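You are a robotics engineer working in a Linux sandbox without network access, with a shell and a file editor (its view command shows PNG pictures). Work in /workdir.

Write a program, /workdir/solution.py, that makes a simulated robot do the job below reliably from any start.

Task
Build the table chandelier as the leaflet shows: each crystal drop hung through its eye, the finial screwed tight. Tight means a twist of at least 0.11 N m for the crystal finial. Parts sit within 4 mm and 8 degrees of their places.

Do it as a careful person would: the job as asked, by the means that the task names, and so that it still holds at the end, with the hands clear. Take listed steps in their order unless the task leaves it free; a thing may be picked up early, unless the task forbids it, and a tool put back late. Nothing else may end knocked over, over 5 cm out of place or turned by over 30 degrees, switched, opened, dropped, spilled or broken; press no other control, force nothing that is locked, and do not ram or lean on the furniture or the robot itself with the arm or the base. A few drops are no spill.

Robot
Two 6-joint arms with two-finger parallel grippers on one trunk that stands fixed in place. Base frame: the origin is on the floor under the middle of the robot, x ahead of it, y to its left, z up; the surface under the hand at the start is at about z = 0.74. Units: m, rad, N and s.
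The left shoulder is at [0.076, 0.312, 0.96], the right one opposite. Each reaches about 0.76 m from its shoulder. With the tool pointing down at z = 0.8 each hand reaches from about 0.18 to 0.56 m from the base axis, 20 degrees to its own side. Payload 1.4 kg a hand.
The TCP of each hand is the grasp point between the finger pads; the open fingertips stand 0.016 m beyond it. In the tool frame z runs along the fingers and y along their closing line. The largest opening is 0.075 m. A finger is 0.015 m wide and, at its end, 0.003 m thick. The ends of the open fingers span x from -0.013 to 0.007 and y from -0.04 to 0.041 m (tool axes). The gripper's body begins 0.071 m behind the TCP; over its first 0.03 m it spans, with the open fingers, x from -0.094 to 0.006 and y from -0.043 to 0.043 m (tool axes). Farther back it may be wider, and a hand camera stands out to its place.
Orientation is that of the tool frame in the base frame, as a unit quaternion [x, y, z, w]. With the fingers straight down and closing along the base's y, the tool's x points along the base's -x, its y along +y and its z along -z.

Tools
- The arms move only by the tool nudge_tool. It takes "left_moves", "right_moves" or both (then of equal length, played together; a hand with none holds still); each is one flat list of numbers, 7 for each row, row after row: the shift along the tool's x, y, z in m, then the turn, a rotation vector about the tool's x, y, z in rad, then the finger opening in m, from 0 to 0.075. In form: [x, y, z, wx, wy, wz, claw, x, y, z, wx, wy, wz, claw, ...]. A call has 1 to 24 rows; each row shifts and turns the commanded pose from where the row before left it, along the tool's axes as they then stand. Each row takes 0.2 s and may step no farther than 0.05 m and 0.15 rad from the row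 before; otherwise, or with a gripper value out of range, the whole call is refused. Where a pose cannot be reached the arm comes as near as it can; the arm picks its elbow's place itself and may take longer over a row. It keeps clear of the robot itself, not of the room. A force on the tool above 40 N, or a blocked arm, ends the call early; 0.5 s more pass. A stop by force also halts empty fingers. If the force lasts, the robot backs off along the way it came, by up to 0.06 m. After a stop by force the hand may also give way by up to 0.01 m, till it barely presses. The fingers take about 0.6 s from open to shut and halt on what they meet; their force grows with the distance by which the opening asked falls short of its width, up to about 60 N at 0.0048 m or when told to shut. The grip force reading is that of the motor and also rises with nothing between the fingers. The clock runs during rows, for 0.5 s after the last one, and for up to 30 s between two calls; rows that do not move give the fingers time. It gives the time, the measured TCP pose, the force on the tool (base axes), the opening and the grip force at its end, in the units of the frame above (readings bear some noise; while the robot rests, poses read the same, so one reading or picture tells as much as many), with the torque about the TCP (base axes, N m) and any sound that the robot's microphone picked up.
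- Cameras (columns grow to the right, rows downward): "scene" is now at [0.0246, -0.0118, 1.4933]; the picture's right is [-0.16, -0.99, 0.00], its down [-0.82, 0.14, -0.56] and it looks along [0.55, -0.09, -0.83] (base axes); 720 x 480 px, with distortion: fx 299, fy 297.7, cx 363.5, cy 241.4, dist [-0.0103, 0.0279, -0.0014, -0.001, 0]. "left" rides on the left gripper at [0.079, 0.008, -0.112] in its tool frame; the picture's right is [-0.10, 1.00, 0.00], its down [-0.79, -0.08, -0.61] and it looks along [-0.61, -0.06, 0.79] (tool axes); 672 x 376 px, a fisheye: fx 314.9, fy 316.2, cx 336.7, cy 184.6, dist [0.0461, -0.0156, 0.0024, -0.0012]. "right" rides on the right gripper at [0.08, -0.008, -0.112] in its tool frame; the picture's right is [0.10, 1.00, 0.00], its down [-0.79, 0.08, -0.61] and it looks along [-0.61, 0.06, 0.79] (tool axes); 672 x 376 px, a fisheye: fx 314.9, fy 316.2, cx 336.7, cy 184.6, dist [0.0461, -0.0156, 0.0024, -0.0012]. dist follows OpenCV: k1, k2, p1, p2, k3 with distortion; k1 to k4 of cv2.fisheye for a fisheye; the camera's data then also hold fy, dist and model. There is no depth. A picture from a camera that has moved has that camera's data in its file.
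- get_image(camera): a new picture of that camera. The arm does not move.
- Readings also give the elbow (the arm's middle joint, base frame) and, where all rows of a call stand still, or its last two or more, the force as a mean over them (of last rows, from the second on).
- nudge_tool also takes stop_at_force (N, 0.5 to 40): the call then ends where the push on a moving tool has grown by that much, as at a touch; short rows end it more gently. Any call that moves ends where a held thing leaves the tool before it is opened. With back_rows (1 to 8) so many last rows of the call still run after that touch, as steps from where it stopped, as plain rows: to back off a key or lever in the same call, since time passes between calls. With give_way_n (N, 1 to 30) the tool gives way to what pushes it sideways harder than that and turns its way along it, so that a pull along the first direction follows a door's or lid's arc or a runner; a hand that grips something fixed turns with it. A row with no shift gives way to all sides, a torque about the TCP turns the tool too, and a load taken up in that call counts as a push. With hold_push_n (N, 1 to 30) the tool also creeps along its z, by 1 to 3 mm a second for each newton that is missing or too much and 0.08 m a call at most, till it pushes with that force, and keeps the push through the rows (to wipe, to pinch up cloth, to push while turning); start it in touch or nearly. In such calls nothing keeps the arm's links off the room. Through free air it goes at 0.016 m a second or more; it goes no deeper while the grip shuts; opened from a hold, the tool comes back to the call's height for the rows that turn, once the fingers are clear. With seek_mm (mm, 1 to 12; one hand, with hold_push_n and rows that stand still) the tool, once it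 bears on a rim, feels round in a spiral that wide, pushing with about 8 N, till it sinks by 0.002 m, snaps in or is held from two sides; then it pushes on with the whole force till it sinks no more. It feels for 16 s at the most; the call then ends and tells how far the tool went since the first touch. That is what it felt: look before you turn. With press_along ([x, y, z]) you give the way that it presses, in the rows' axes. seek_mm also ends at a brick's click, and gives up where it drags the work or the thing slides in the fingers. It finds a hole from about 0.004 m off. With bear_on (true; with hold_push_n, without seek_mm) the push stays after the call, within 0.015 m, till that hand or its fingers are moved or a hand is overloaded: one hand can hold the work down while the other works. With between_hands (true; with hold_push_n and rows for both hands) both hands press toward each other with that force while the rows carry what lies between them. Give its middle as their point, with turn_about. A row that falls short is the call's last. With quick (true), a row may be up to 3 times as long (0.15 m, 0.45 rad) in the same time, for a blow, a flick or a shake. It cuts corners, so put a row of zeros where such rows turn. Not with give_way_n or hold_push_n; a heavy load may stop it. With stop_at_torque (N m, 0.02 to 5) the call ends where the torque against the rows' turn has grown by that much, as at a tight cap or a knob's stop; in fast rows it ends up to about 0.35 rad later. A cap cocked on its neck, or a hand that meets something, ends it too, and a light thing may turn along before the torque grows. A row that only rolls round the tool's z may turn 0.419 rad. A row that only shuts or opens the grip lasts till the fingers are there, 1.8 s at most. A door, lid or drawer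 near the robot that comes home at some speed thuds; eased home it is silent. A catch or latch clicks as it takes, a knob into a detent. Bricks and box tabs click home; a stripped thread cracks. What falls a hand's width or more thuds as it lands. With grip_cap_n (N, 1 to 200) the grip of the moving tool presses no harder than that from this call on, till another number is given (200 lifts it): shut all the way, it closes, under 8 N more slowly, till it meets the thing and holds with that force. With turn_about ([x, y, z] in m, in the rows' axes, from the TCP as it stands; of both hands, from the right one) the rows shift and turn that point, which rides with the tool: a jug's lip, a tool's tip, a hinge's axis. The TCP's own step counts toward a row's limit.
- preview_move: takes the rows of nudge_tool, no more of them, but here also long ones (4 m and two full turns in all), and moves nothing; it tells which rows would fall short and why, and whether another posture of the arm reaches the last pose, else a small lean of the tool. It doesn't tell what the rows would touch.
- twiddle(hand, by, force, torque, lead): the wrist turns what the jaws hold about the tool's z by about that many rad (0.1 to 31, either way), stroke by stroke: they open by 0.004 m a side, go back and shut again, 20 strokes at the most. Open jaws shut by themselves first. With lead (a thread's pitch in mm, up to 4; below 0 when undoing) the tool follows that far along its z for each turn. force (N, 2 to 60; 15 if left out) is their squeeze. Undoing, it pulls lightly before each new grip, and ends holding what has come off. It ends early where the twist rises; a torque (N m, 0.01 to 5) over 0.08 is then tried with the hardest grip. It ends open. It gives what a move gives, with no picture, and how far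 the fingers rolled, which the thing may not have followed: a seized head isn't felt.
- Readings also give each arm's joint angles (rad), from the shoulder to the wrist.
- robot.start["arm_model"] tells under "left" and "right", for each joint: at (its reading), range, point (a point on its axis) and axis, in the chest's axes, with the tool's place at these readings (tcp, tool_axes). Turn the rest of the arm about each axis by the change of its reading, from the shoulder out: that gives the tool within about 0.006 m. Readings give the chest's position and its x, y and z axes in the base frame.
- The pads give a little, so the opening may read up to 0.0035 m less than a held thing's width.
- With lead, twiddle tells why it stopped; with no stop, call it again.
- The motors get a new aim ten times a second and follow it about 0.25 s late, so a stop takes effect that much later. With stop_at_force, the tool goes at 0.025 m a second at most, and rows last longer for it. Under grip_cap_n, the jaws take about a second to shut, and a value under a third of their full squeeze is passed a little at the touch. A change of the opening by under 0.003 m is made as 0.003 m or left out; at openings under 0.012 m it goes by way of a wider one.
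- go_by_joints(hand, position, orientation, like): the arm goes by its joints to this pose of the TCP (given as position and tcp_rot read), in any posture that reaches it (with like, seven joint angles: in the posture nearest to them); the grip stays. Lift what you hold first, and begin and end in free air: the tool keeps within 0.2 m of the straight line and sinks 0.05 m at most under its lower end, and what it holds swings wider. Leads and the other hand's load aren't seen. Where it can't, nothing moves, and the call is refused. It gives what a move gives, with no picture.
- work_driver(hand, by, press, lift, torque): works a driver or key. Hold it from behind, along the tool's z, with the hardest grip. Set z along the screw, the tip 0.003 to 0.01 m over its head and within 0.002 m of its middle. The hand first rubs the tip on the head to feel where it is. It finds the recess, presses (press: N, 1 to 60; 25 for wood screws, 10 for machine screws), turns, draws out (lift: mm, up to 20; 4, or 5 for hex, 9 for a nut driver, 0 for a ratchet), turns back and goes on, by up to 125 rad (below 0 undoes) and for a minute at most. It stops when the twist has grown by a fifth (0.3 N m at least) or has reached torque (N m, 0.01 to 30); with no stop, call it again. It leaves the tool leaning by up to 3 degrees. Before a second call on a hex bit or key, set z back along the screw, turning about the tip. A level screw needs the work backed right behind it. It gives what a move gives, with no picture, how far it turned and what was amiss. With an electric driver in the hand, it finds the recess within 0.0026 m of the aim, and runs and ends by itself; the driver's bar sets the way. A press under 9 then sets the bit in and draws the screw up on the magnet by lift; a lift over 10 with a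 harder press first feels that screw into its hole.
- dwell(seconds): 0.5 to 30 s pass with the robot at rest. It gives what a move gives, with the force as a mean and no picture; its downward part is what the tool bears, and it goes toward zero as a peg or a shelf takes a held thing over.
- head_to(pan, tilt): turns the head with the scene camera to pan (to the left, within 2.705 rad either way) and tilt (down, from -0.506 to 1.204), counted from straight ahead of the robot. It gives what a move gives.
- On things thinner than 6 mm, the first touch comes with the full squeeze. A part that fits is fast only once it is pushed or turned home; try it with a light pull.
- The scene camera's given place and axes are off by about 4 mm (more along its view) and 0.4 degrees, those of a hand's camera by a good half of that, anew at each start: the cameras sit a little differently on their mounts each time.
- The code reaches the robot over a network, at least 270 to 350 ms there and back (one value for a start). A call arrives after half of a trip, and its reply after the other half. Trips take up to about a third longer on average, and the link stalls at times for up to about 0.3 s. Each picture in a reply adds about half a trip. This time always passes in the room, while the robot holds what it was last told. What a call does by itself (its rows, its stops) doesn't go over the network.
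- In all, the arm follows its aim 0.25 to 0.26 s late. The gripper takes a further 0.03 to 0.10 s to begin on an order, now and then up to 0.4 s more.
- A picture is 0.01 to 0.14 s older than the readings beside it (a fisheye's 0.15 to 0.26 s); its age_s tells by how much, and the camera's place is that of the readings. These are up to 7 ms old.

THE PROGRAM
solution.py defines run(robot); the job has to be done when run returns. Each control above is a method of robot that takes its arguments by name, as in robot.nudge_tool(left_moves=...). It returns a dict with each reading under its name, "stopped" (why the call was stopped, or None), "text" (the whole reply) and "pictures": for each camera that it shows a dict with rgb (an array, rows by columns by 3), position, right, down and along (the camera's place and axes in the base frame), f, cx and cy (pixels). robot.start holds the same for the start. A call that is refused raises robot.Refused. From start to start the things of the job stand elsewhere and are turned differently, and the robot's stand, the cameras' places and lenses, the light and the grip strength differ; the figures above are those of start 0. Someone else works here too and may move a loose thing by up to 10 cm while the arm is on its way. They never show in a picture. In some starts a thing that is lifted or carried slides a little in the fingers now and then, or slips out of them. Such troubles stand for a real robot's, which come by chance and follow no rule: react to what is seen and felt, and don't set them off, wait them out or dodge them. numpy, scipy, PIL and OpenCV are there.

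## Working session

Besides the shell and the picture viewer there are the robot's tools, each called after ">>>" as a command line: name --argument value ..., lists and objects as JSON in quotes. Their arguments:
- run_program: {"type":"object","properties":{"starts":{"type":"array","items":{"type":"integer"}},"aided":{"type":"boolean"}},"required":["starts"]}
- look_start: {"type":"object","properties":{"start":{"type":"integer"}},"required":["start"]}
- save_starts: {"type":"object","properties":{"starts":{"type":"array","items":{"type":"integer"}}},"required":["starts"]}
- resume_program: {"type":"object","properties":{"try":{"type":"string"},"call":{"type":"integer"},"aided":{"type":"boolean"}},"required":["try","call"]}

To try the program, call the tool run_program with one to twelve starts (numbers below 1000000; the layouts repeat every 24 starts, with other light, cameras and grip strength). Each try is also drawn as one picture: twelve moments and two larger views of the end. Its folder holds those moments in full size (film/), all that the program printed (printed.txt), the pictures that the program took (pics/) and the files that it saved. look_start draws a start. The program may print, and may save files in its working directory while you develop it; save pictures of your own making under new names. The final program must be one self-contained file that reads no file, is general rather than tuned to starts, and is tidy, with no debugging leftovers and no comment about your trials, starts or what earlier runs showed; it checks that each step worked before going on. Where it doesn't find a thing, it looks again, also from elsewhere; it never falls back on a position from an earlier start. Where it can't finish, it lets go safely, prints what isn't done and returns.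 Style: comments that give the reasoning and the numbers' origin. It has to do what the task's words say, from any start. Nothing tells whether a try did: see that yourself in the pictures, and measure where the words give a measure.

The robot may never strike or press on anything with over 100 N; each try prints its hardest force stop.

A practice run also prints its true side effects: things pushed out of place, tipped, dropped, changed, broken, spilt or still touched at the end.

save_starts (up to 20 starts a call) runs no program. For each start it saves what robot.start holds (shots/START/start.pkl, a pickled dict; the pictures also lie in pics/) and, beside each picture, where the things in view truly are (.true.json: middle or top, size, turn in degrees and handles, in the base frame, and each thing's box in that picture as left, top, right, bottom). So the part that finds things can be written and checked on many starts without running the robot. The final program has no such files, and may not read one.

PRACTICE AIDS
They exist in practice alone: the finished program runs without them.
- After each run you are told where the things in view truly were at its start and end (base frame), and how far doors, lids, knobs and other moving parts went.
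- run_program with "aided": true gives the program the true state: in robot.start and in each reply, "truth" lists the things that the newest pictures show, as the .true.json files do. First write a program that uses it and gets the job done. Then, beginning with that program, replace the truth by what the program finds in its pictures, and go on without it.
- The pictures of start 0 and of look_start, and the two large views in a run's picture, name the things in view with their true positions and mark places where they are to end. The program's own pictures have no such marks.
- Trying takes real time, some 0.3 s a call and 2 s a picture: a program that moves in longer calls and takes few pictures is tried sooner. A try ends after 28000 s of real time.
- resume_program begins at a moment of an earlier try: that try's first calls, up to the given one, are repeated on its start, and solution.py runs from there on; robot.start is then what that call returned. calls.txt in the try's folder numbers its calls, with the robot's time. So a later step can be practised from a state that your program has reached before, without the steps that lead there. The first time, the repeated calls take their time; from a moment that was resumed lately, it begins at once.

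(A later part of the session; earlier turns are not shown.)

View /workdir/view/m0.png

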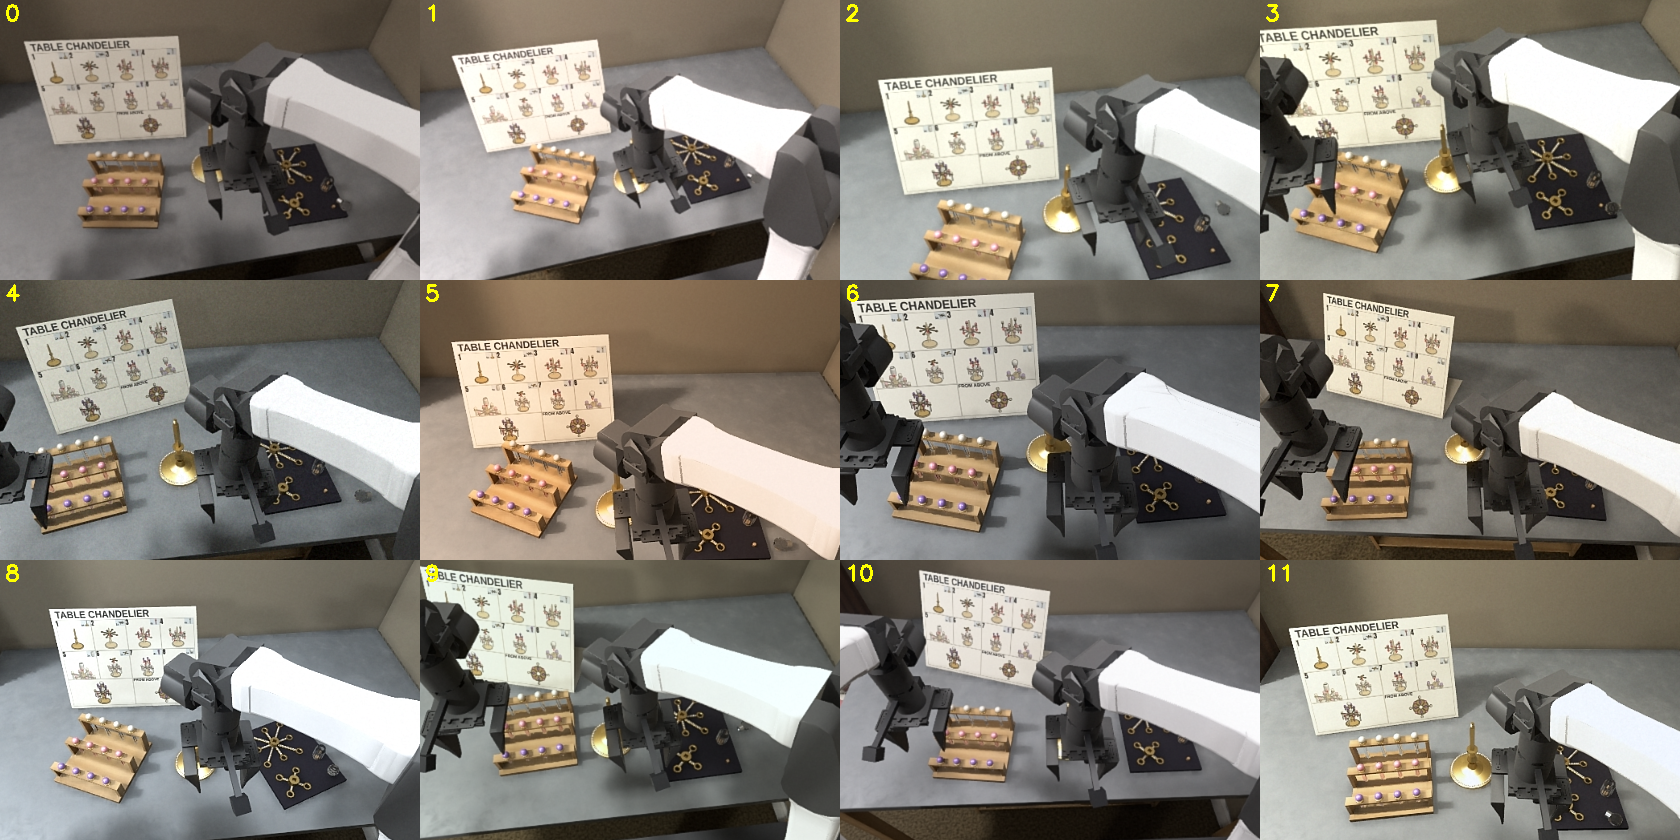

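View /workdir/view/m1.png

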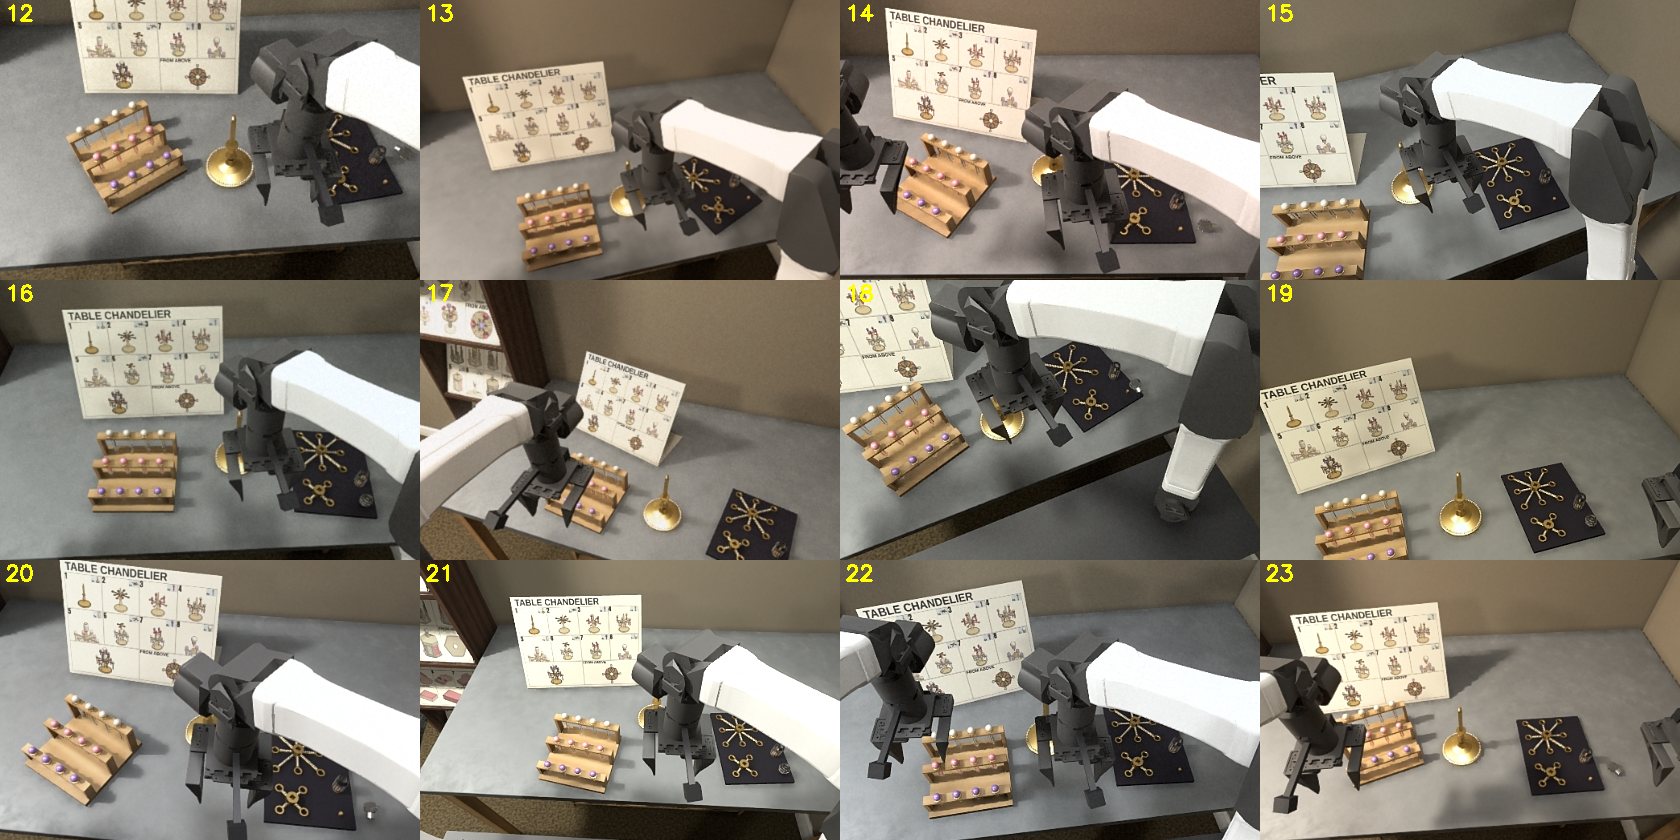

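```bash
cd /workdir; cat > dev/base.py <<'E'
import numpy as np, cv2, pickle, json, os, time
from scipy.spatial.transform import Rotation as Rot
def unit(v):
    v=np.asarray(v,float); return v/np.linalg.norm(v)
def cam_R(p): 
    R=np.array([p['right'],p['down'],p['along']],float).T
    u,_,vt=np.linalg.svd(R); return u@vt
def project(p,P,R=None,pos=None):
    R=cam_R(p) if R is None else R
    pos=np.asarray(p['position']) if pos is None else pos
    c=(np.atleast_2d(P)-pos)@R
    d=p['dist']
    if p['model']=='fisheye':
        r=np.hypot(c[:,0],c[:,1]); th=np.arctan2(r,c[:,2]); t2=th*th
        s=th*(1+t2*(d[0]+t2*(d[1]+t2*(d[2]+t2*d[3]))))/np.maximum(r,1e-12)
        x,y=c[:,0]*s,c[:,1]*s
    else:
        a,b=c[:,0]/c[:,2],c[:,1]/c[:,2]; r2=a*a+b*b
        k=1+r2*(d[0]+r2*(d[1]+r2*d[4]))
        x=a*k+2*d[2]*a*b+d[3]*(r2+2*a*a); y=b*k+d[2]*(r2+2*b*b)+2*d[3]*a*b
    return np.c_[p['f']*x+p['cx'],p['fy']*y+p['cy']]
def rays_cam(p,uv):
    uv=np.atleast_2d(np.asarray(uv,float)); d=p['dist']
    x=(uv[:,0]-p['cx'])/p['f']; y=(uv[:,1]-p['cy'])/p['fy']
    if p['model']=='fisheye':
        r=np.hypot(x,y); th=r.copy()
        for _ in range(12):
            t2=th*th; th=r/(1+t2*(d[0]+t2*(d[1]+t2*(d[2]+t2*d[3]))))
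        s=np.sin(th)/np.maximum(r,1e-12)
        return np.c_[x*s,y*s,np.cos(th)]
    a,b=x.copy(),y.copy()
    for _ in range(12):
        r2=a*a+b*b; k=1+r2*(d[0]+r2*(d[1]+r2*d[4]))
        a,b=(x-2*d[2]*a*b-d[3]*(r2+2*a*a))/k,(y-d[2]*(r2+2*b*b)-2*d[3]*a*b)/k
    v=np.c_[a,b,np.ones_like(a)]
    return v/np.linalg.norm(v,axis=1,keepdims=True)
def rays(p,uv): return rays_cam(p,uv)@cam_R(p).T
def on_z(p,uv,z):
    r=rays(p,uv); o=np.asarray(p['position']); return o+r*((z-o[2])/r[:,2:3])
def tool_R(yaw=0,pitch=0,roll=0):
    """fingers down; yaw about base z; pitch>0 tilts the fingers forward (away from the camera side)"""
    R0=np.diag([-1.,1,-1])
    return Rot.from_euler('z',yaw,degrees=True).as_matrix()@Rot.from_euler('y',-pitch,degrees=True).as_matrix()@Rot.from_euler('x',roll,degrees=True).as_matrix()@R0
class Arm:
    def __init__(s,model,chest):
        k=[0,1,3,4,5,6]
        s.at=np.array(model['at'])[k]; s.range=np.array(model['range'])[k]
        s.pt=np.array(model['point'])[k]+chest; s.ax=np.array([unit(model['axis'][i]) for i in k])
        s.tcp=np.array(model['tcp'])+chest
        u,_,vt=np.linalg.svd(np.array(model['tool_axes']).T); s.R=u@vt
    def fk(s,q):
        R=np.eye(3); t=np.zeros(3); P=[];A=[]
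        for i in range(6):
            P.append(R@s.pt[i]+t); A.append(R@s.ax[i])
            Ri=cv2.Rodrigues(s.ax[i]*(q[i]-s.at[i]))[0]
            t=R@(s.pt[i]-Ri@s.pt[i])+t; R=R@Ri
        return R@s.tcp+t,R@s.R,np.array(P),np.array(A)
    def ik(s,p,R,q0=None,n=60):
        q=(s.at if q0 is None else q0).copy()
        for _ in range(n):
            pp,RR,P,A=s.fk(q)
            e=np.r_[p-pp,0.3*cv2.Rodrigues(R@RR.T)[0].ravel()]
            if np.linalg.norm(e)<1e-5: break
            J=np.vstack([np.cross(A,pp-P).T,0.3*A.T])
            dq=np.linalg.solve(J.T@J+1e-5*np.eye(6),J.T@e)
            dq*=min(1,0.4/np.abs(dq).max())
            q=np.clip(q+dq,s.range[:,0],s.range[:,1])
        return q,np.linalg.norm(e)
E
cat > dev/t1.py <<'E'
import sys; sys.path.insert(0,'dev')
from base import *
s=pickle.load(open('shots/0/start.pkl','rb'))
p=s['pictures']['scene']
print(on_z(p,[(192,215),(335,207)],0.74))
for z in (0.95,1.0,1.05): print(on_z(p,[(174,110),(330,106)],z))
for h in ('left','right'):
    a=Arm(s['arm_model'][h],np.array(s['chest position']))
    pp,RR,P,A=a.fk(np.array([0,0,np.pi/2,np.pi/2,np.pi/2,0]))
    print(np.round(pp,4),np.round(RR,3),np.round(P,4),np.round(A,3),sep='\n')
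a=Arm(s['arm_model']['right'],np.array(s['chest position']))
for pitch in (-20,0,15,30,45,60,90):
  for z in (0.77,0.86,0.95,1.02):
    ok=[]
    for r in np.arange(0.1,0.85,0.01):
        q,e=a.ik(np.array([0.06+r,-0.3,z]),tool_R(0,pitch),np.array([0,0.3,1.5,1.3,1.57,0]))
        if e<1e-3: ok.append(r)
    print(pitch,z,np.round([min(ok),max(ok)],2) if ok else None)
E
python3 dev/t1.py
python3 - <<'E'
import pickle,numpy as np
for i in range(0,24,3):
    s=pickle.load(open(f'/workdir/shots/{i}/start.pkl','rb'))
    from scipy.spatial.transform import Rotation as Rot
    for c in ('scene','left','right'):
        p=s['pictures'][c]; print(i,c,p['f'],p['fy'],p['cx'],p['cy'],p['dist'],end=' ')
        if c!='scene':
            R=Rot.from_quat(s[c+'_tcp_rot']).as_matrix(); print(np.round((p['position']-s[c+'_position'])@R,4),np.round(p['along']@R,3),np.round(p['right']@R,3))
        else: print(p['position'])
E
```

```text
[[ 0.71637315  0.43291695  0.74      ]
 [ 0.67483722 -0.02531337  0.74      ]]
[[ 0.96424524  0.42345858  0.95      ]
 [ 0.91135394 -0.05306222  0.95      ]]
[[ 0.87776952  0.38340165  1.        ]
 [ 0.82974581 -0.04926485  1.        ]]
[[ 0.79129379  0.34334473  1.05      ]
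 [ 0.74813768 -0.04546748  1.05      ]]
[0.2809 0.3    1.0436]
[[-1.  0. -0.]
 [ 0.  1. -0.]
 [ 0. -0. -1.]]
[[0.06   0.3    0.919 ]
 [0.08   0.3    0.9599]
 [0.08   0.3    1.2239]
 [0.3249 0.3    1.2839]
 [0.3644 0.3    1.2098]
 [0.325  0.2999 1.1746]]
[[ 0.  0. -1.]
 [ 0.  1.  0.]
 [ 0.  1.  0.]
 [ 0.  1. -0.]
 [ 1. -0. -0.]
 [ 0.  0.  1.]]
[ 0.281  -0.3     1.0436]
[[-1.  0. -0.]
 [ 0.  1. -0.]
 [ 0. -0. -1.]]
[[ 0.06   -0.3     0.919 ]
 [ 0.08   -0.2999  0.9599]
 [ 0.08   -0.3     1.2239]
 [ 0.325  -0.3     1.2839]
 [ 0.3645 -0.3     1.2099]
 [ 0.325  -0.3     1.1746]]
[[ 0.  0.  1.]
 [ 0.  1.  0.]
 [ 0.  1.  0.]
 [ 0.  1. -0.]
 [-1.  0.  0.]
 [-0.  0. -1.]]
-20 0.77 [0.1 0.4]
-20 0.86 [0.1  0.36]
-20 0.95 [0.1  0.26]
-20 1.02 None
0 0.77 [0.1  0.49]
0 0.86 [0.1  0.47]
0 0.95 [0.1  0.41]
0 1.02 [0.14 0.31]
15 0.77 [0.11 0.55]
15 0.86 [0.1  0.53]
15 0.95 [0.1 0.5]
15 1.02 [0.1  0.44]
30 0.77 [0.18 0.61]
30 0.86 [0.1 0.6]
30 0.95 [0.1  0.57]
30 1.02 [0.1  0.53]
45 0.77 [0.25 0.67]
45 0.86 [0.13 0.66]
45 0.95 [0.1  0.63]
45 1.02 [0.1 0.6]
60 0.77 [0.3  0.72]
60 0.86 [0.27 0.71]
60 0.95 [0.16 0.7 ]
60 1.02 [0.1  0.67]
90 0.77 [0.58 0.75]
90 0.86 [0.52 0.77]
90 0.95 [0.34 0.77]
90 1.02 [0.23 0.76]
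0 scene 299.0 297.7 363.5 241.4 [-0.0103  0.0279 -0.0014 -0.001   0.    ] [ 0.0246 -0.0118  1.4933]
0 left 314.9 316.2 336.7 184.6 [ 0.0461 -0.0156  0.0024 -0.0012] [ 0.0791  0.0077 -0.1118] [-0.606 -0.058  0.793] [-0.097  0.995 -0.001]
0 right 314.9 316.2 336.7 184.6 [ 0.0461 -0.0156  0.0024 -0.0012] [ 0.0793 -0.0083 -0.1127] [-0.609  0.06   0.791] [ 0.097  0.995 -0.001]
3 scene 351.9 350.3 363.5 241.4 [-0.0103  0.0279 -0.0014 -0.001   0.    ] [ 0.0243 -0.014   1.4933]
3 left 314.9 316.2 336.7 184.6 [ 0.0461 -0.0156  0.0024 -0.0012] [ 0.0793  0.008  -0.1114] [-0.611 -0.059  0.79 ] [-0.098  0.995 -0.001]
3 right 314.9 316.2 336.7 184.6 [ 0.0461 -0.0156  0.0024 -0.0012] [ 0.0785 -0.0076 -0.1134] [-0.611  0.061  0.789] [ 0.097  0.995 -0.001]
6 scene 373.4 371.7 363.5 241.4 [-0.0103  0.0279 -0.0014 -0.001   0.    ] [ 2.7500e-02 -4.0000e-04  1.4954e+00]
6 left 314.9 316.2 336.7 184.6 [ 0.0461 -0.0156  0.0024 -0.0012] [ 0.0797  0.0076 -0.1115] [-0.61 -0.06  0.79] [-0.097  0.995  0.   ]
6 right 314.9 316.2 336.7 184.6 [ 0.0461 -0.0156  0.0024 -0.0012] [ 0.0803 -0.007  -0.1131] [-0.61   0.059  0.791] [0.096 0.995 0.   ]
9 scene 316.0 314.7 363.5 241.4 [-0.0103  0.0279 -0.0014 -0.001   0.    ] [ 0.024  -0.0081  1.488 ]
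9 left 314.9 316.2 336.7 184.6 [ 0.0461 -0.0156  0.0024 -0.0012] [ 0.0791  0.0078 -0.1117] [-0.608 -0.059  0.792] [-0.096  0.995  0.001]
9 right 314.9 316.2 336.7 184.6 [ 0.0461 -0.0156  0.0024 -0.0012] [ 0.0787 -0.0069 -0.1132] [-0.609  0.059  0.791] [0.096 0.995 0.   ]
12 scene 369.2 367.5 363.5 241.4 [-0.0103  0.0279 -0.0014 -0.001   0.    ] [ 0.0232 -0.0052  1.4907]
12 left 314.9 316.2 336.7 184.6 [ 0.0461 -0.0156  0.0024 -0.0012] [ 0.0795  0.0077 -0.1116] [-0.609 -0.059  0.791] [-0.098  0.995 -0.001]
12 right 314.9 316.2 336.7 184.6 [ 0.0461 -0.0156  0.0024 -0.0012] [ 0.0786 -0.0076 -0.1135] [-0.609  0.059  0.791] [0.097 0.995 0.   ]
15 scene 318.5 317.1 363.5 241.4 [-0.0103  0.0279 -0.0014 -0.001   0.    ] [ 0.0217 -0.0262  1.4944]
15 left 314.9 316.2 336.7 184.6 [ 0.0461 -0.0156  0.0024 -0.0012] [ 0.0795  0.0077 -0.1118] [-0.608 -0.061  0.791] [-0.096  0.995  0.003]
15 right 314.9 316.2 336.7 184.6 [ 0.0461 -0.0156  0.0024 -0.0012] [ 0.0786 -0.0073 -0.1133] [-0.607  0.058  0.792] [0.097 0.995 0.001]
18 scene 321.1 319.7 363.5 241.4 [-0.0103  0.0279 -0.0014 -0.001   0.    ] [ 0.0092 -0.0221  1.4813]
18 left 314.9 316.2 336.7 184.6 [ 0.0461 -0.0156  0.0024 -0.0012] [ 0.0793  0.0079 -0.1119] [-0.609 -0.058  0.791] [-0.096  0.995 -0.   ]
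18 right 314.9 316.2 336.7 184.6 [ 0.0461 -0.0156  0.0024 -0.0012] [ 0.0783 -0.0077 -0.1135] [-0.609  0.06   0.791] [ 0.097  0.995 -0.   ]
21 scene 277.3 276.0 363.5 241.4 [-0.0103  0.0279 -0.0014 -0.001   0.    ] [0.0262 0.0042 1.494 ]
21 left 314.9 316.2 336.7 184.6 [ 0.0461 -0.0156  0.0024 -0.0012] [ 0.0794  0.0076 -0.1116] [-0.61  -0.059  0.79 ] [-0.097  0.995 -0.   ]
21 right 314.9 316.2 336.7 184.6 [ 0.0461 -0.0156  0.0024 -0.0012] [ 0.0793 -0.0083 -0.1133] [-0.609  0.058  0.791] [0.096 0.995 0.001]
```

```bash
cd /workdir; cat > dev/exlib.py <<'E'
LOG=[]
def pose_of(r,h): return np.array(r[h+'_position'],float),Rot.from_quat(r[h+'_tcp_rot']).as_matrix()
class Ex:
    def __init__(s,robot):
        s.robot=robot; s.r=robot.start
        s.cmd={h:pose_of(s.r,h) for h in ('left','right')}
        s.w={h:0.075 for h in s.cmd}
        LOG.append(('start',None,robot.start))
    def call(s,name,**k):
        t=time.time()
        r=getattr(s.robot,name)(**k); LOG.append((name,k,r))
        if 'left_position' in r: s.r=r
        return r
    def rows(s,h,p,R,step=0.04,rstep=0.13,n=1):
        p0,R0=s.cmd[h]
        rv=Rot.from_matrix(R0.T@R).as_rotvec()
        n=max(n,int(np.ceil(max(np.linalg.norm(p-p0)/step,np.linalg.norm(rv)/rstep))))
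        out=[];Rc=R0
        for i in range(n):
            out.append(list(Rc.T@(p-p0)/n)+list(rv/n)+[s.w[h]])
            Rc=Rc@Rot.from_rotvec(rv/n).as_matrix()
        s.cmd[h]=(np.array(p,float),R)
        return out
    def go(s,h,p,R,w=None,step=0.04,rstep=0.13,n=1,quiet=False,**k):
        if w is not None: s.w[h]=w
        rows=s.rows(h,np.array(p,float),R,step,rstep,n)
        for i in range(0,len(rows),24):
            r=s.call('nudge_tool',**{h+'_moves':[float(x) for row in rows[i:i+24] for x in row]},**k)
        pm,Rm=pose_of(r,h)
        if not quiet: print(h,'t',r['t'],'cmd',np.round(p,4),'err mm',np.round((pm-p)*1e3,1),'deg',np.round(Rot.from_matrix(Rm@R.T).as_rotvec(degrees=True),2),'F',r[h+'_wrist_force'],'w',r[h+'_gripper_width'],r[h+'_gripper_force'],r['stopped'],list(r.get('pictures',{})))
        return r
    def pic(s,c):
        return s.call('get_image',camera=c)['pictures'][c]
def dump(): pickle.dump(LOG,open('log.pkl','wb'))
E
cat > dev/e1.py <<'E'
def run(robot):
    e=Ex(robot)
    print(os.getcwd(), os.listdir('.'), [m for m in dir(robot) if not m.startswith('_')])
    print(robot.start.get('truth'))
    try:
        r=e.go('right',[0.2,-0.5,1.02],tool_R(-30,0))
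        print(r['text']); print(r.keys())
        r=e.call('get_image',camera='scene'); print(r['text'], r.keys())
        for y,z in ((0.32,1.0),(0.22,1.0),(0.12,1.0),(0.02,1.0),(0.02,0.93),(0.12,0.93),(0.22,0.93),(0.32,0.93)):
            e.go('left',[0.62,y,z],tool_R(-15,55))
            e.pic('left')
        e.go('left',[0.35,0.2,0.93],tool_R(-20,20)); e.pic('left')
        e.go('left',[0.35,0.2,0.86],tool_R(-20,35)); e.pic('left')
        e.go('left',[0.3,0.4,0.98],tool_R(0,0))
        e.go('right',[0.45,-0.34,0.86],tool_R(0,0)); e.pic('right')
        e.go('right',[0.52,-0.34,0.83],tool_R(0,10)); e.pic('right')
        e.go('right',[0.42,-0.45,0.84],tool_R(0,10)); e.pic('right')
        e.go('right',[0.42,-0.3,0.95],tool_R(0,10))
        e.go('right',[0.48,-0.15,0.93],tool_R(30,45)); e.pic('right')
        e.go('right',[0.47,-0.15,0.85],tool_R(30,45)); e.pic('right')
    finally: dump()
E
cat dev/base.py dev/exlib.py dev/e1.py > solution.py
```

```text
(no output)
```

>>> run_program --starts '[2]' --aided true

```text
start 2: the program ran to its end; ended at 40 s after 34 calls; force stops 0; side effects: none; picture: runs/004_start2/film.png
truly, at the start (base frame, m): chandelier foot middle [0.533, -0.117, 0.835], turned 40.0 degrees; large star middle [0.515, -0.338, 0.759], turned -41.0 degrees; crystal spacer middle [0.431, -0.433, 0.775], turned -86.0 degrees; small star middle [0.384, -0.328, 0.759], turned -41.0 degrees; clear crystal drop middle [0.54, 0.154, 0.804], turned -113.0 degrees; clear crystal drop middle [0.522, 0.113, 0.804], turned -113.0 degrees; clear crystal drop middle [0.505, 0.073, 0.804], turned -113.0 degrees; clear crystal drop middle [0.488, 0.032, 0.804], turned -113.0 degrees; pink crystal drop middle [0.47, 0.183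, 0.796], turned -113.0 degrees; pink crystal drop middle [0.453, 0.142, 0.796], turned -113.0 degrees; pink crystal drop middle [0.436, 0.102, 0.796], turned -113.0 degrees; pink crystal drop middle [0.419, 0.061, 0.796], turned -113.0 degrees; purple crystal drop middle [0.401, 0.212, 0.788], turned -113.0 degrees; purple crystal drop middle [0.384, 0.172, 0.788], turned -113.0 degrees; purple crystal drop middle [0.367, 0.131, 0.788], turned -113.0 degrees; purple crystal drop middle [0.35, 0.091, 0.788], turned -113.0 degrees
truly, at the end (base frame, m): chandelier foot middle [0.533, -0.117, 0.835], turned 40.0 degrees; large star middle [0.515, -0.338, 0.759], turned -41.0 degrees; crystal spacer middle [0.431, -0.433, 0.775], turned -86.0 degrees; small star middle [0.384, -0.328, 0.759], turned -41.0 degrees; clear crystal drop middle [0.54, 0.154, 0.804], turned -113.0 degrees; clear crystal drop middle [0.522, 0.113, 0.804], turned -113.0 degrees; clear crystal drop middle [0.505, 0.073, 0.804], turned -113.0 degrees; clear crystal drop middle [0.488, 0.032, 0.804], turned -113.0 degrees; pink crystal drop middle [0.47, 0.183, 0.796], turned -113.0 degrees; pink crystal drop middle [0.453, 0.142, 0.796], turned -113.0 degrees; pink crystal drop middle [0.436, 0.102, 0.796], turned -113.0 degrees; pink crystal drop middle [0.419, 0.061, 0.796], turned -113.0 degrees; purple crystal drop middle [0.401, 0.212, 0.788], turned -113.0 degrees; purple crystal drop middle [0.384, 0.172, 0.788], turned -113.0 degrees; purple crystal drop middle [0.367, 0.131, 0.788], turned -113.0 degrees; purple crystal drop middle [0.35, 0.091, 0.788], turned -113.0 degrees
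ripper_width', 'left_gripper_force', 'left_joint angles', 'left_elbow', 'right_position', 'right_tcp_rot', 'right_wrist_force', 'right_torque', 'right_gripper_width', 'right_gripper_force', 'right_joint angles', 'right_elbow', "right joints allow a turn about the tool's z of", 'chest position', 'chest axes', 'head pan, tilt', 'truth', 'pictures'])
taken dict_keys(['stopped', 'text', 'taken', 'truth', 'pictures'])
left t 6.0 cmd [0.62 0.32 1.  ] err mm [-11.3   2.4  -5.9] deg [0.84 2.22 0.26] F [-5.0, -0.7, -1.5] w 0.0751 0.1 None []
left t 8.0 cmd [0.62 0.22 1.  ] err mm [-7.7 -3.1 -0.2] deg [ 0.08  0.87 -1.87] F [-5.9, 0.0, -1.1] w 0.0751 0.0 None []
left t 9.9 cmd [0.62 0.12 1.  ] err mm [-3.  -5.   8.8] deg [-0.51 -1.27 -2.03] F [-6.3, 1.7, -1.8] w 0.0751 0.1 None []
left t 11.8 cmd [0.62 0.02 1.  ] err mm [-0.7 -5.9 10.9] deg [-1.02 -1.62 -1.89] F [-8.0, 3.9, -3.1] w 0.0751 0.1 None []
left t 13.6 cmd [0.62 0.02 0.93] err mm [-8.4  0.4  3.6] deg [ 0.94  1.59 -1.09] F [0.7, 0.3, 1.8] w 0.0751 0.0 None []
left t 15.5 cmd [0.62 0.12 0.93] err mm [ -0.4   3.7 -12.3] deg [0.58 1.95 1.7 ] F [5.6, -1.4, 0.5] w 0.0751 0.2 None []
left t 17.5 cmd [0.62 0.22 0.93] err mm [ -1.2   5.1 -13.8] deg [0.31 2.25 1.79] F [6.9, 0.4, -0.7] w 0.0751 0.0 None []
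left t 19.4 cmd [0.62 0.32 0.93] err mm [  0.8   4.9 -11.7] deg [0.01 1.15 1.85] F [2.9, 0.6, -1.8] w 0.0751 0.2 None []
left t 22.3 cmd [0.35 0.2  0.93] err mm [ 8.6 -2.8 -0.9] deg [-1.02 -1.16 -1.32] F [3.4, 0.0, 0.8] w 0.0751 0.1 None []
left t 24.2 cmd [0.35 0.2  0.86] err mm [-15.7   5.7  -8.4] deg [ 1.38  4.48 -0.25] F [2.8, 0.0, -1.0] w 0.0751 0.1 None []
left t 26.8 cmd [0.3  0.4  0.98] err mm [ 7.4 -1.  -2.9] deg [ 0.11 -2.98  0.92] F [-2.3, -0.6, -1.4] w 0.0751 0.0 None []
right t 29.4 cmd [ 0.45 -0.34  0.86] err mm [-4.   0.8  1.5] deg [0.23 0.11 0.34] F [-5.2, 0.0, -1.0] w 0.0751 0.2 None []
right t 31.1 cmd [ 0.52 -0.34  0.83] err mm [-8.3 -2.3  3.3] deg [-0.37  1.17  0.31] F [-7.4, 0.7, -0.6] w 0.0751 0.1 None []
right t 33.2 cmd [ 0.42 -0.45  0.84] err mm [-2.9  0.1 -7.9] deg [ 0.16  2.08 -1.83] F [4.3, -2.7, -0.9] w 0.0751 0.1 None []
right t 35.5 cmd [ 0.42 -0.3   0.95] err mm [ 3.7  1.4 -9.8] deg [0.66 0.13 1.67] F [0.3, 1.0, -1.9] w 0.0751 0.1 None []
right t 37.8 cmd [ 0.48 -0.15  0.93] err mm [-4.1 -4.4 -6.4] deg [-0.54  2.65 -1.35] F [4.6, 1.7, 0.9] w 0.0751 0.2 None []
right t 39.7 cmd [ 0.47 -0.15  0.85] err mm [-4.  -4.4  1.6] deg [-0.34  1.48 -0.76] F [-0.3, -0.3, 1.7] w 0.0751 0.1 None []
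```

```bash
cd /workdir; ls runs/004_start2 runs/004_start2/pics; cut -c1-600 runs/004_start2/printed.txt | head -40; head -5 runs/004_start2/calls.txt | cut -c1-300
cat > dev/tile.py <<'E'
import sys,cv2,numpy as np
# usage: tile.py out cols scale rot180 files...
out,cols,sc,rot=sys.argv[1],int(sys.argv[2]),float(sys.argv[3]),int(sys.argv[4])
ims=[]
for f in sys.argv[5:]:
    im=cv2.imread(f)
    if rot and im.shape[0]==376: im=im[::-1,::-1].copy()
    im=cv2.resize(im,None,fx=sc,fy=sc,interpolation=cv2.INTER_CUBIC if sc>1 else cv2.INTER_AREA)
    cv2.putText(im,f.split('/')[-1][:-4],(5,18),0,0.55,(0,255,255),1); ims.append(im)
H=max(i.shape[0] for i in ims);W=max(i.shape[1] for i in ims)
ims=[cv2.copyMakeBorder(i,0,H-i.shape[0],0,W-i.shape[1],0) for i in ims]
while len(ims)%cols: ims.append(np.zeros_like(ims[0]))
cv2.imwrite(out,np.vstack([np.hstack(ims[i:i+cols]) for i in range(0,len(ims),cols)]))
E
python3 dev/tile.py view/a.png 2 1.2 1 $(ls runs/004_start2/pics/*left.png | sed -n 2,9p)
```

```text
runs/004_start2:
calls.txt
film
film.png
log.pkl
pics
printed.txt
solution.py

runs/004_start2/pics:
000_left.json
000_left.png
000_right.json
000_right.png
000_scene.json
000_scene.png
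002_scene.json
002_scene.png
004_left.json
004_left.png
006_left.json
006_left.png
009_left.json
009_left.png
011_left.json
011_left.png
014_left.json
014_left.png
016_left.json
016_left.png
018_left.json
018_left.png
021_left.json
021_left.png
023_left.json
023_left.png
025_left.json
025_left.png
029_right.json
029_right.png
032_right.json
032_right.png
034_right.json
034_right.png
038_right.json
038_right.png
040_right.json
040_right.png
/workdir/runs/004_start2 ['.link', 'solution.py', 'printed.txt', 'pics'] ['Refused', 'start']
[{'name': 'chandelier foot', 'centre': [0.533, -0.117, 0.835], 'size': [0.12, 0.12, 0.191], 'yaw': 40.0, 'tilt': 0, 'foot_top_z': [0.74, 0.931]}, {'name': 'large star', 'centre': [0.515, -0.338, 0.759], 'size': [0.172, 0.172, 0.018], 'yaw': -41.0, 'tilt': 0, 'foot_top_z': [0.75, 0.768]}, {'name': 'crystal spacer', 'centre': [0.431, -0.433, 0.775], 'size': [0.029, 0.029, 0.05], 'yaw': -86.0, 'tilt': 0, 'foot_top_z': [0.75, 0.8]}, {'name': 'small star', 'centre': [0.384, -0.328, 0.759], 'size': [0.096, 0.096, 0.018], 'yaw': -41.0, 'tilt': 0, 'foot_top_z': [0.75, 0.768]}, {'name': 'clear crystal 
right t 2.7 cmd [ 0.2  -0.5   1.02] err mm [-1.4  2.1 -2.8] deg [-0.38  0.34 -1.32] F [-2.5, 3.1, -2.8] w 0.0751 0.0 None []
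t: 2.7
left_position: [0.2649, 0.4607, 0.9685]
left_tcp_rot: [-0.006, 1.0, 0.001, -0.005]
left_wrist_force: [0.2, 0.4, -0.3]
left_torque: [0.02, -0.01, -0.05]
left_gripper_width: 0.0751
left_gripper_force: 0.0
left_joint angles: [-0.571, 0.101, 0.0, 1.768, 1.281, 1.578, -0.559]
left_elbow: [0.0992, 0.3249, 1.223]
right_position: [0.1986, -0.4979, 1.0172]
right_tcp_rot: [0.27, 0.963, -0.004, -0.002]
right_wrist_force: [-2.5, 3.1, -2.8]
right_torque: [-0.04, -0.03, -0.06]
right_gripper_width: 0.0751
right_gripper_force: 0.0
right_joint angles: [-0.892, 0.045, 0.0, 1.63, 1.463, 1.58, -0.346]
right_elbow: [0.0801, -0.325, 1.2241]
right joints allow a turn about the tool's z of: [2.618, -1.745]
chest position: [-0.0001, -0.0001, 0.9598]
chest axes: [[1.0, 0.0, 0.0], [0.0, 1.0, 0.0], [0.0, 0.0, 1.0]]
head pan, tilt: [-0.154, 0.852]
dict_keys(['stopped', 'text', 't', 'left_position', 'left_tcp_rot', 'left_wrist_force', 'left_torque', 'left_gripper_width', 'left_gripper_force', 'left_joint angles', 'left_elbow', 'right_position', 'right_tcp_rot', 'right_wrist_force', 'right_torque', 'right_gripper_width', 'right_gripper_force', 'right_joint angles', 'right_elbow', "right joints allow a turn about the tool's z of", 'chest position', 'chest axes', 'head pan, tilt', 'truth', 'pictures'])
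taken dict_keys(['stopped', 'text', 'taken', 'truth', 'pictures'])
left t 6.0 cmd [0.62 0.32 1.  ] err mm [-11.3   2.4  -5.9] deg [0.84 2.22 0.26] F [-5.0, -0.7, -1.5] w 0.0751 0.1 None []
left t 8.0 cmd [0.62 0.22 1.  ] err mm [-7.7 -3.1 -0.2] deg [ 0.08  0.87 -1.87] F [-5.9, 0.0, -1.1] w 0.0751 0.0 None []
left t 9.9 cmd [0.62 0.12 1.  ] err mm [-3.  -5.   8.8] deg [-0.51 -1.27 -2.03] F [-6.3, 1.7, -1.8] w 0.0751 0.1 None []
left t 11.8 cmd [0.62 0.02 1.  ] err mm [-0.7 -5.9 10.9] deg [-1.02 -1.62 -1.89] F [-8.0, 3.9, -3.1] w 0.0751 0.1 None []
left t 13.6 cmd [0.62 0.02 0.93] err mm [-8.4  0.4  3.6] deg [ 0.94  1.59 -1.09] F [0.7, 0.3, 1.8] w 0.0751 0.0 None []
left t 15.5 cmd [0.62 0.12 0.93] err mm [ -0.4   3.7 -12.3] deg [0.58 1.95 1.7 ] F [5.6, -1.4, 0.5] w 0.0751 0.2 None []
left t 17.5 cmd [0.62 0.22 0.93] err mm [ -1.2   5.1 -13.8] deg [0.31 2.25 1.79] F [6.9, 0.4, -0.7] w 0.0751 0.0 None []
left t 19.4 cmd [0.62 0.32 0.93] err mm [  0.8   4.9 -11.7] deg [0.01 1.15 1.85] F [2.9, 0.6, -1.8] w 0.0751 0.2 None []
left t 22.3 cmd [0.35 0.2  0.93] err mm [ 8.6 -2.8 -0.9] deg [-1.02 -1.16 -1.32] F [3.4, 0.0, 0.8] w 0.0751 0.1 None []
left t 24.2 cmd [0.35 0.2  0.86] err mm [-15.7   5.7  -8.4] deg [ 1.38  4.48 -0.25] F [2.8, 0.0, -1.0] w 0.0751 0.1 None []
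left t 26.8 cmd [0.3  0.4  0.98] err mm [ 7.4 -1.  -2.9] deg [ 0.11 -2.98  0.92] F [-2.3, -0.6, -1.4] w 0.0751 0.0 None []
right t 29.4 cmd [ 0.45 -0.34  0.86] err mm [-4.   0.8  1.5] deg [0.23 0.11 0.34] F [-5.2, 0.0, -1.0] w 0.0751 0.2 None []
right t 31.1 cmd [ 0.52 -0.34  0.83] err mm [-8.3 -2.3  3.3] deg [-0.37  1.17  0.31] F [-7.4, 0.7, -0.6] w 0.0751 0.1 None []
right t 33.2 cmd [ 0.42 -0.45  0.84] err mm [-2.9  0.1 -7.9] deg [ 0.16  2.08 -1.83] F [4.3, -2.7, -0.9] w 0.0751 0.1 None []
1 2.7 s nudge_tool
2 3.0 s get_image
3 6.0 s nudge_tool
4 6.4 s get_image
5 8.0 s nudge_tool
```

View /workdir/view/a.png

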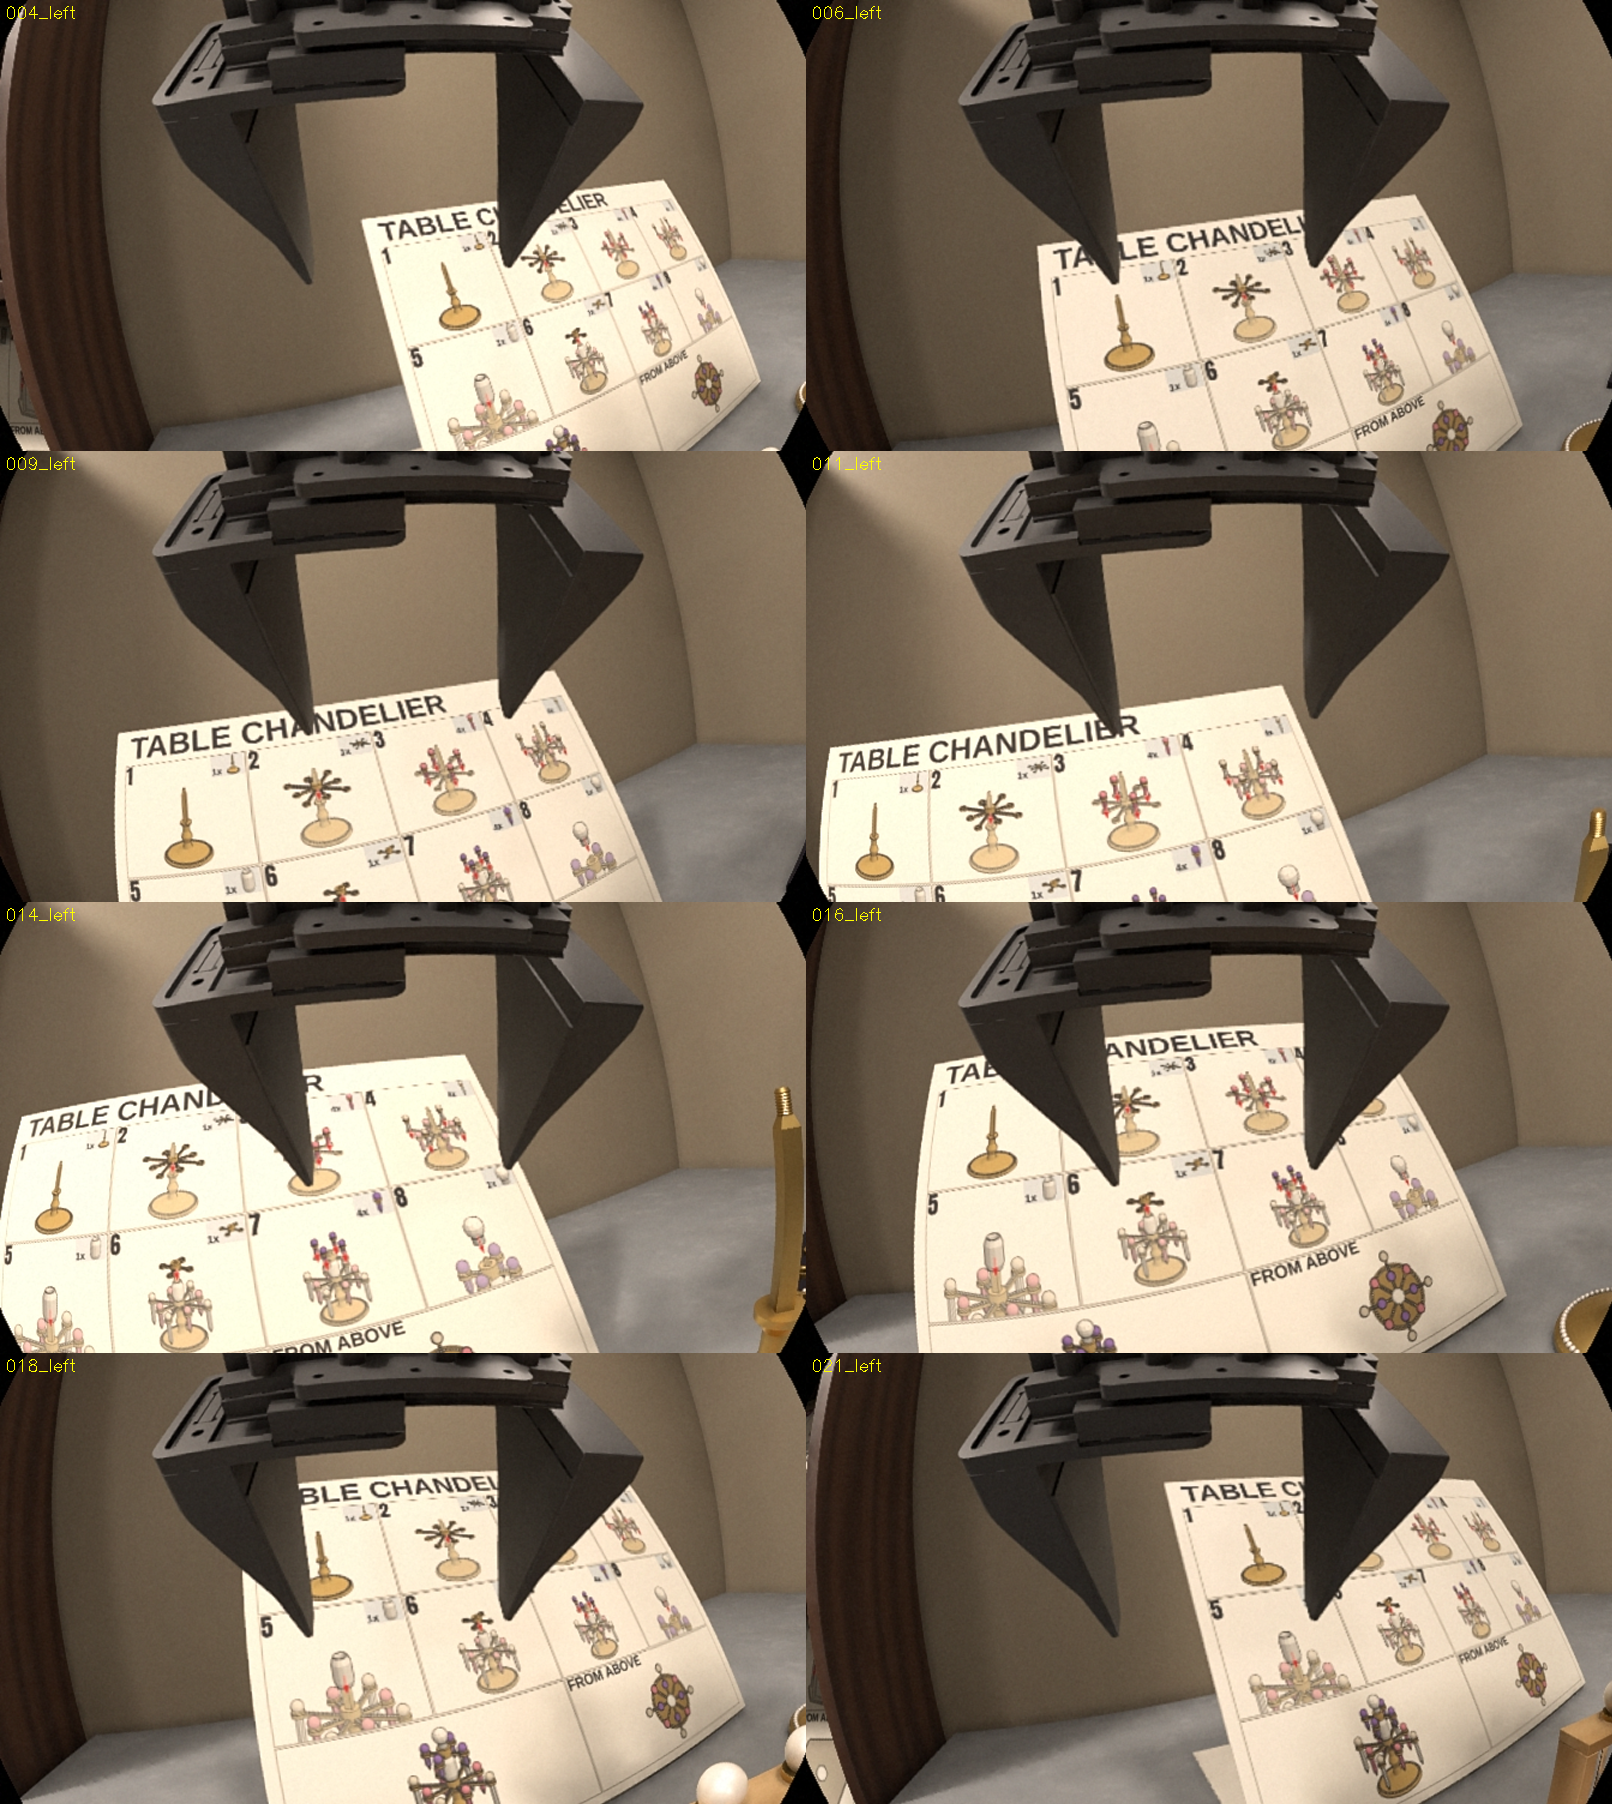

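```bash
cd /workdir; cat > dev/crop.py <<'E'
import sys,cv2,numpy as np
# usage: crop.py out cols size file:x0,y0,x1,y1 ...   (coordinates in the picture turned upright for hand cameras)
out,cols,size=sys.argv[1],int(sys.argv[2]),int(sys.argv[3]); ims=[]
for a in sys.argv[4:]:
    f,b=a.split(':'); x0,y0,x1,y1=map(int,b.split(','))
    im=cv2.imread(f)
    if im.shape[0]==376: im=im[::-1,::-1]
    im=im[y0:y1,x0:x1]; sc=size/max(im.shape[:2])
    im=cv2.resize(im,None,fx=sc,fy=sc,interpolation=cv2.INTER_CUBIC)
    cv2.putText(im,f.split('/')[-1][:-4],(5,18),0,0.55,(0,255,255),1); ims.append(im)
H=max(i.shape[0] for i in ims);W=max(i.shape[1] for i in ims)
ims=[cv2.copyMakeBorder(i,0,H-i.shape[0],0,W-i.shape[1],0) for i in ims]
while len(ims)%cols: ims.append(np.zeros_like(ims[0]))
cv2.imwrite(out,np.vstack([np.hstack(ims[i:i+cols]) for i in range(0,len(ims),cols)]))
E
P=runs/004_start2/pics
python3 dev/crop.py view/b.png 4 400 $P/016_left.png:445,280,540,375 $P/021_left.png:430,280,525,375 $P/011_left.png:220,240,305,325 $P/011_left.png:330,230,415,315 $P/018_left.png:230,240,340,350 $P/014_left.png:105,280,200,375 $P/014_left.png:235,265,330,360 $P/014_left.png:365,250,450,335
python3 dev/tile.py view/a.png 2 1.2 1 $P/023_left.png $P/025_left.png $P/029_right.png $P/032_right.png $P/034_right.png $P/038_right.png $P/040_right.png
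```

```text
(no output)
```

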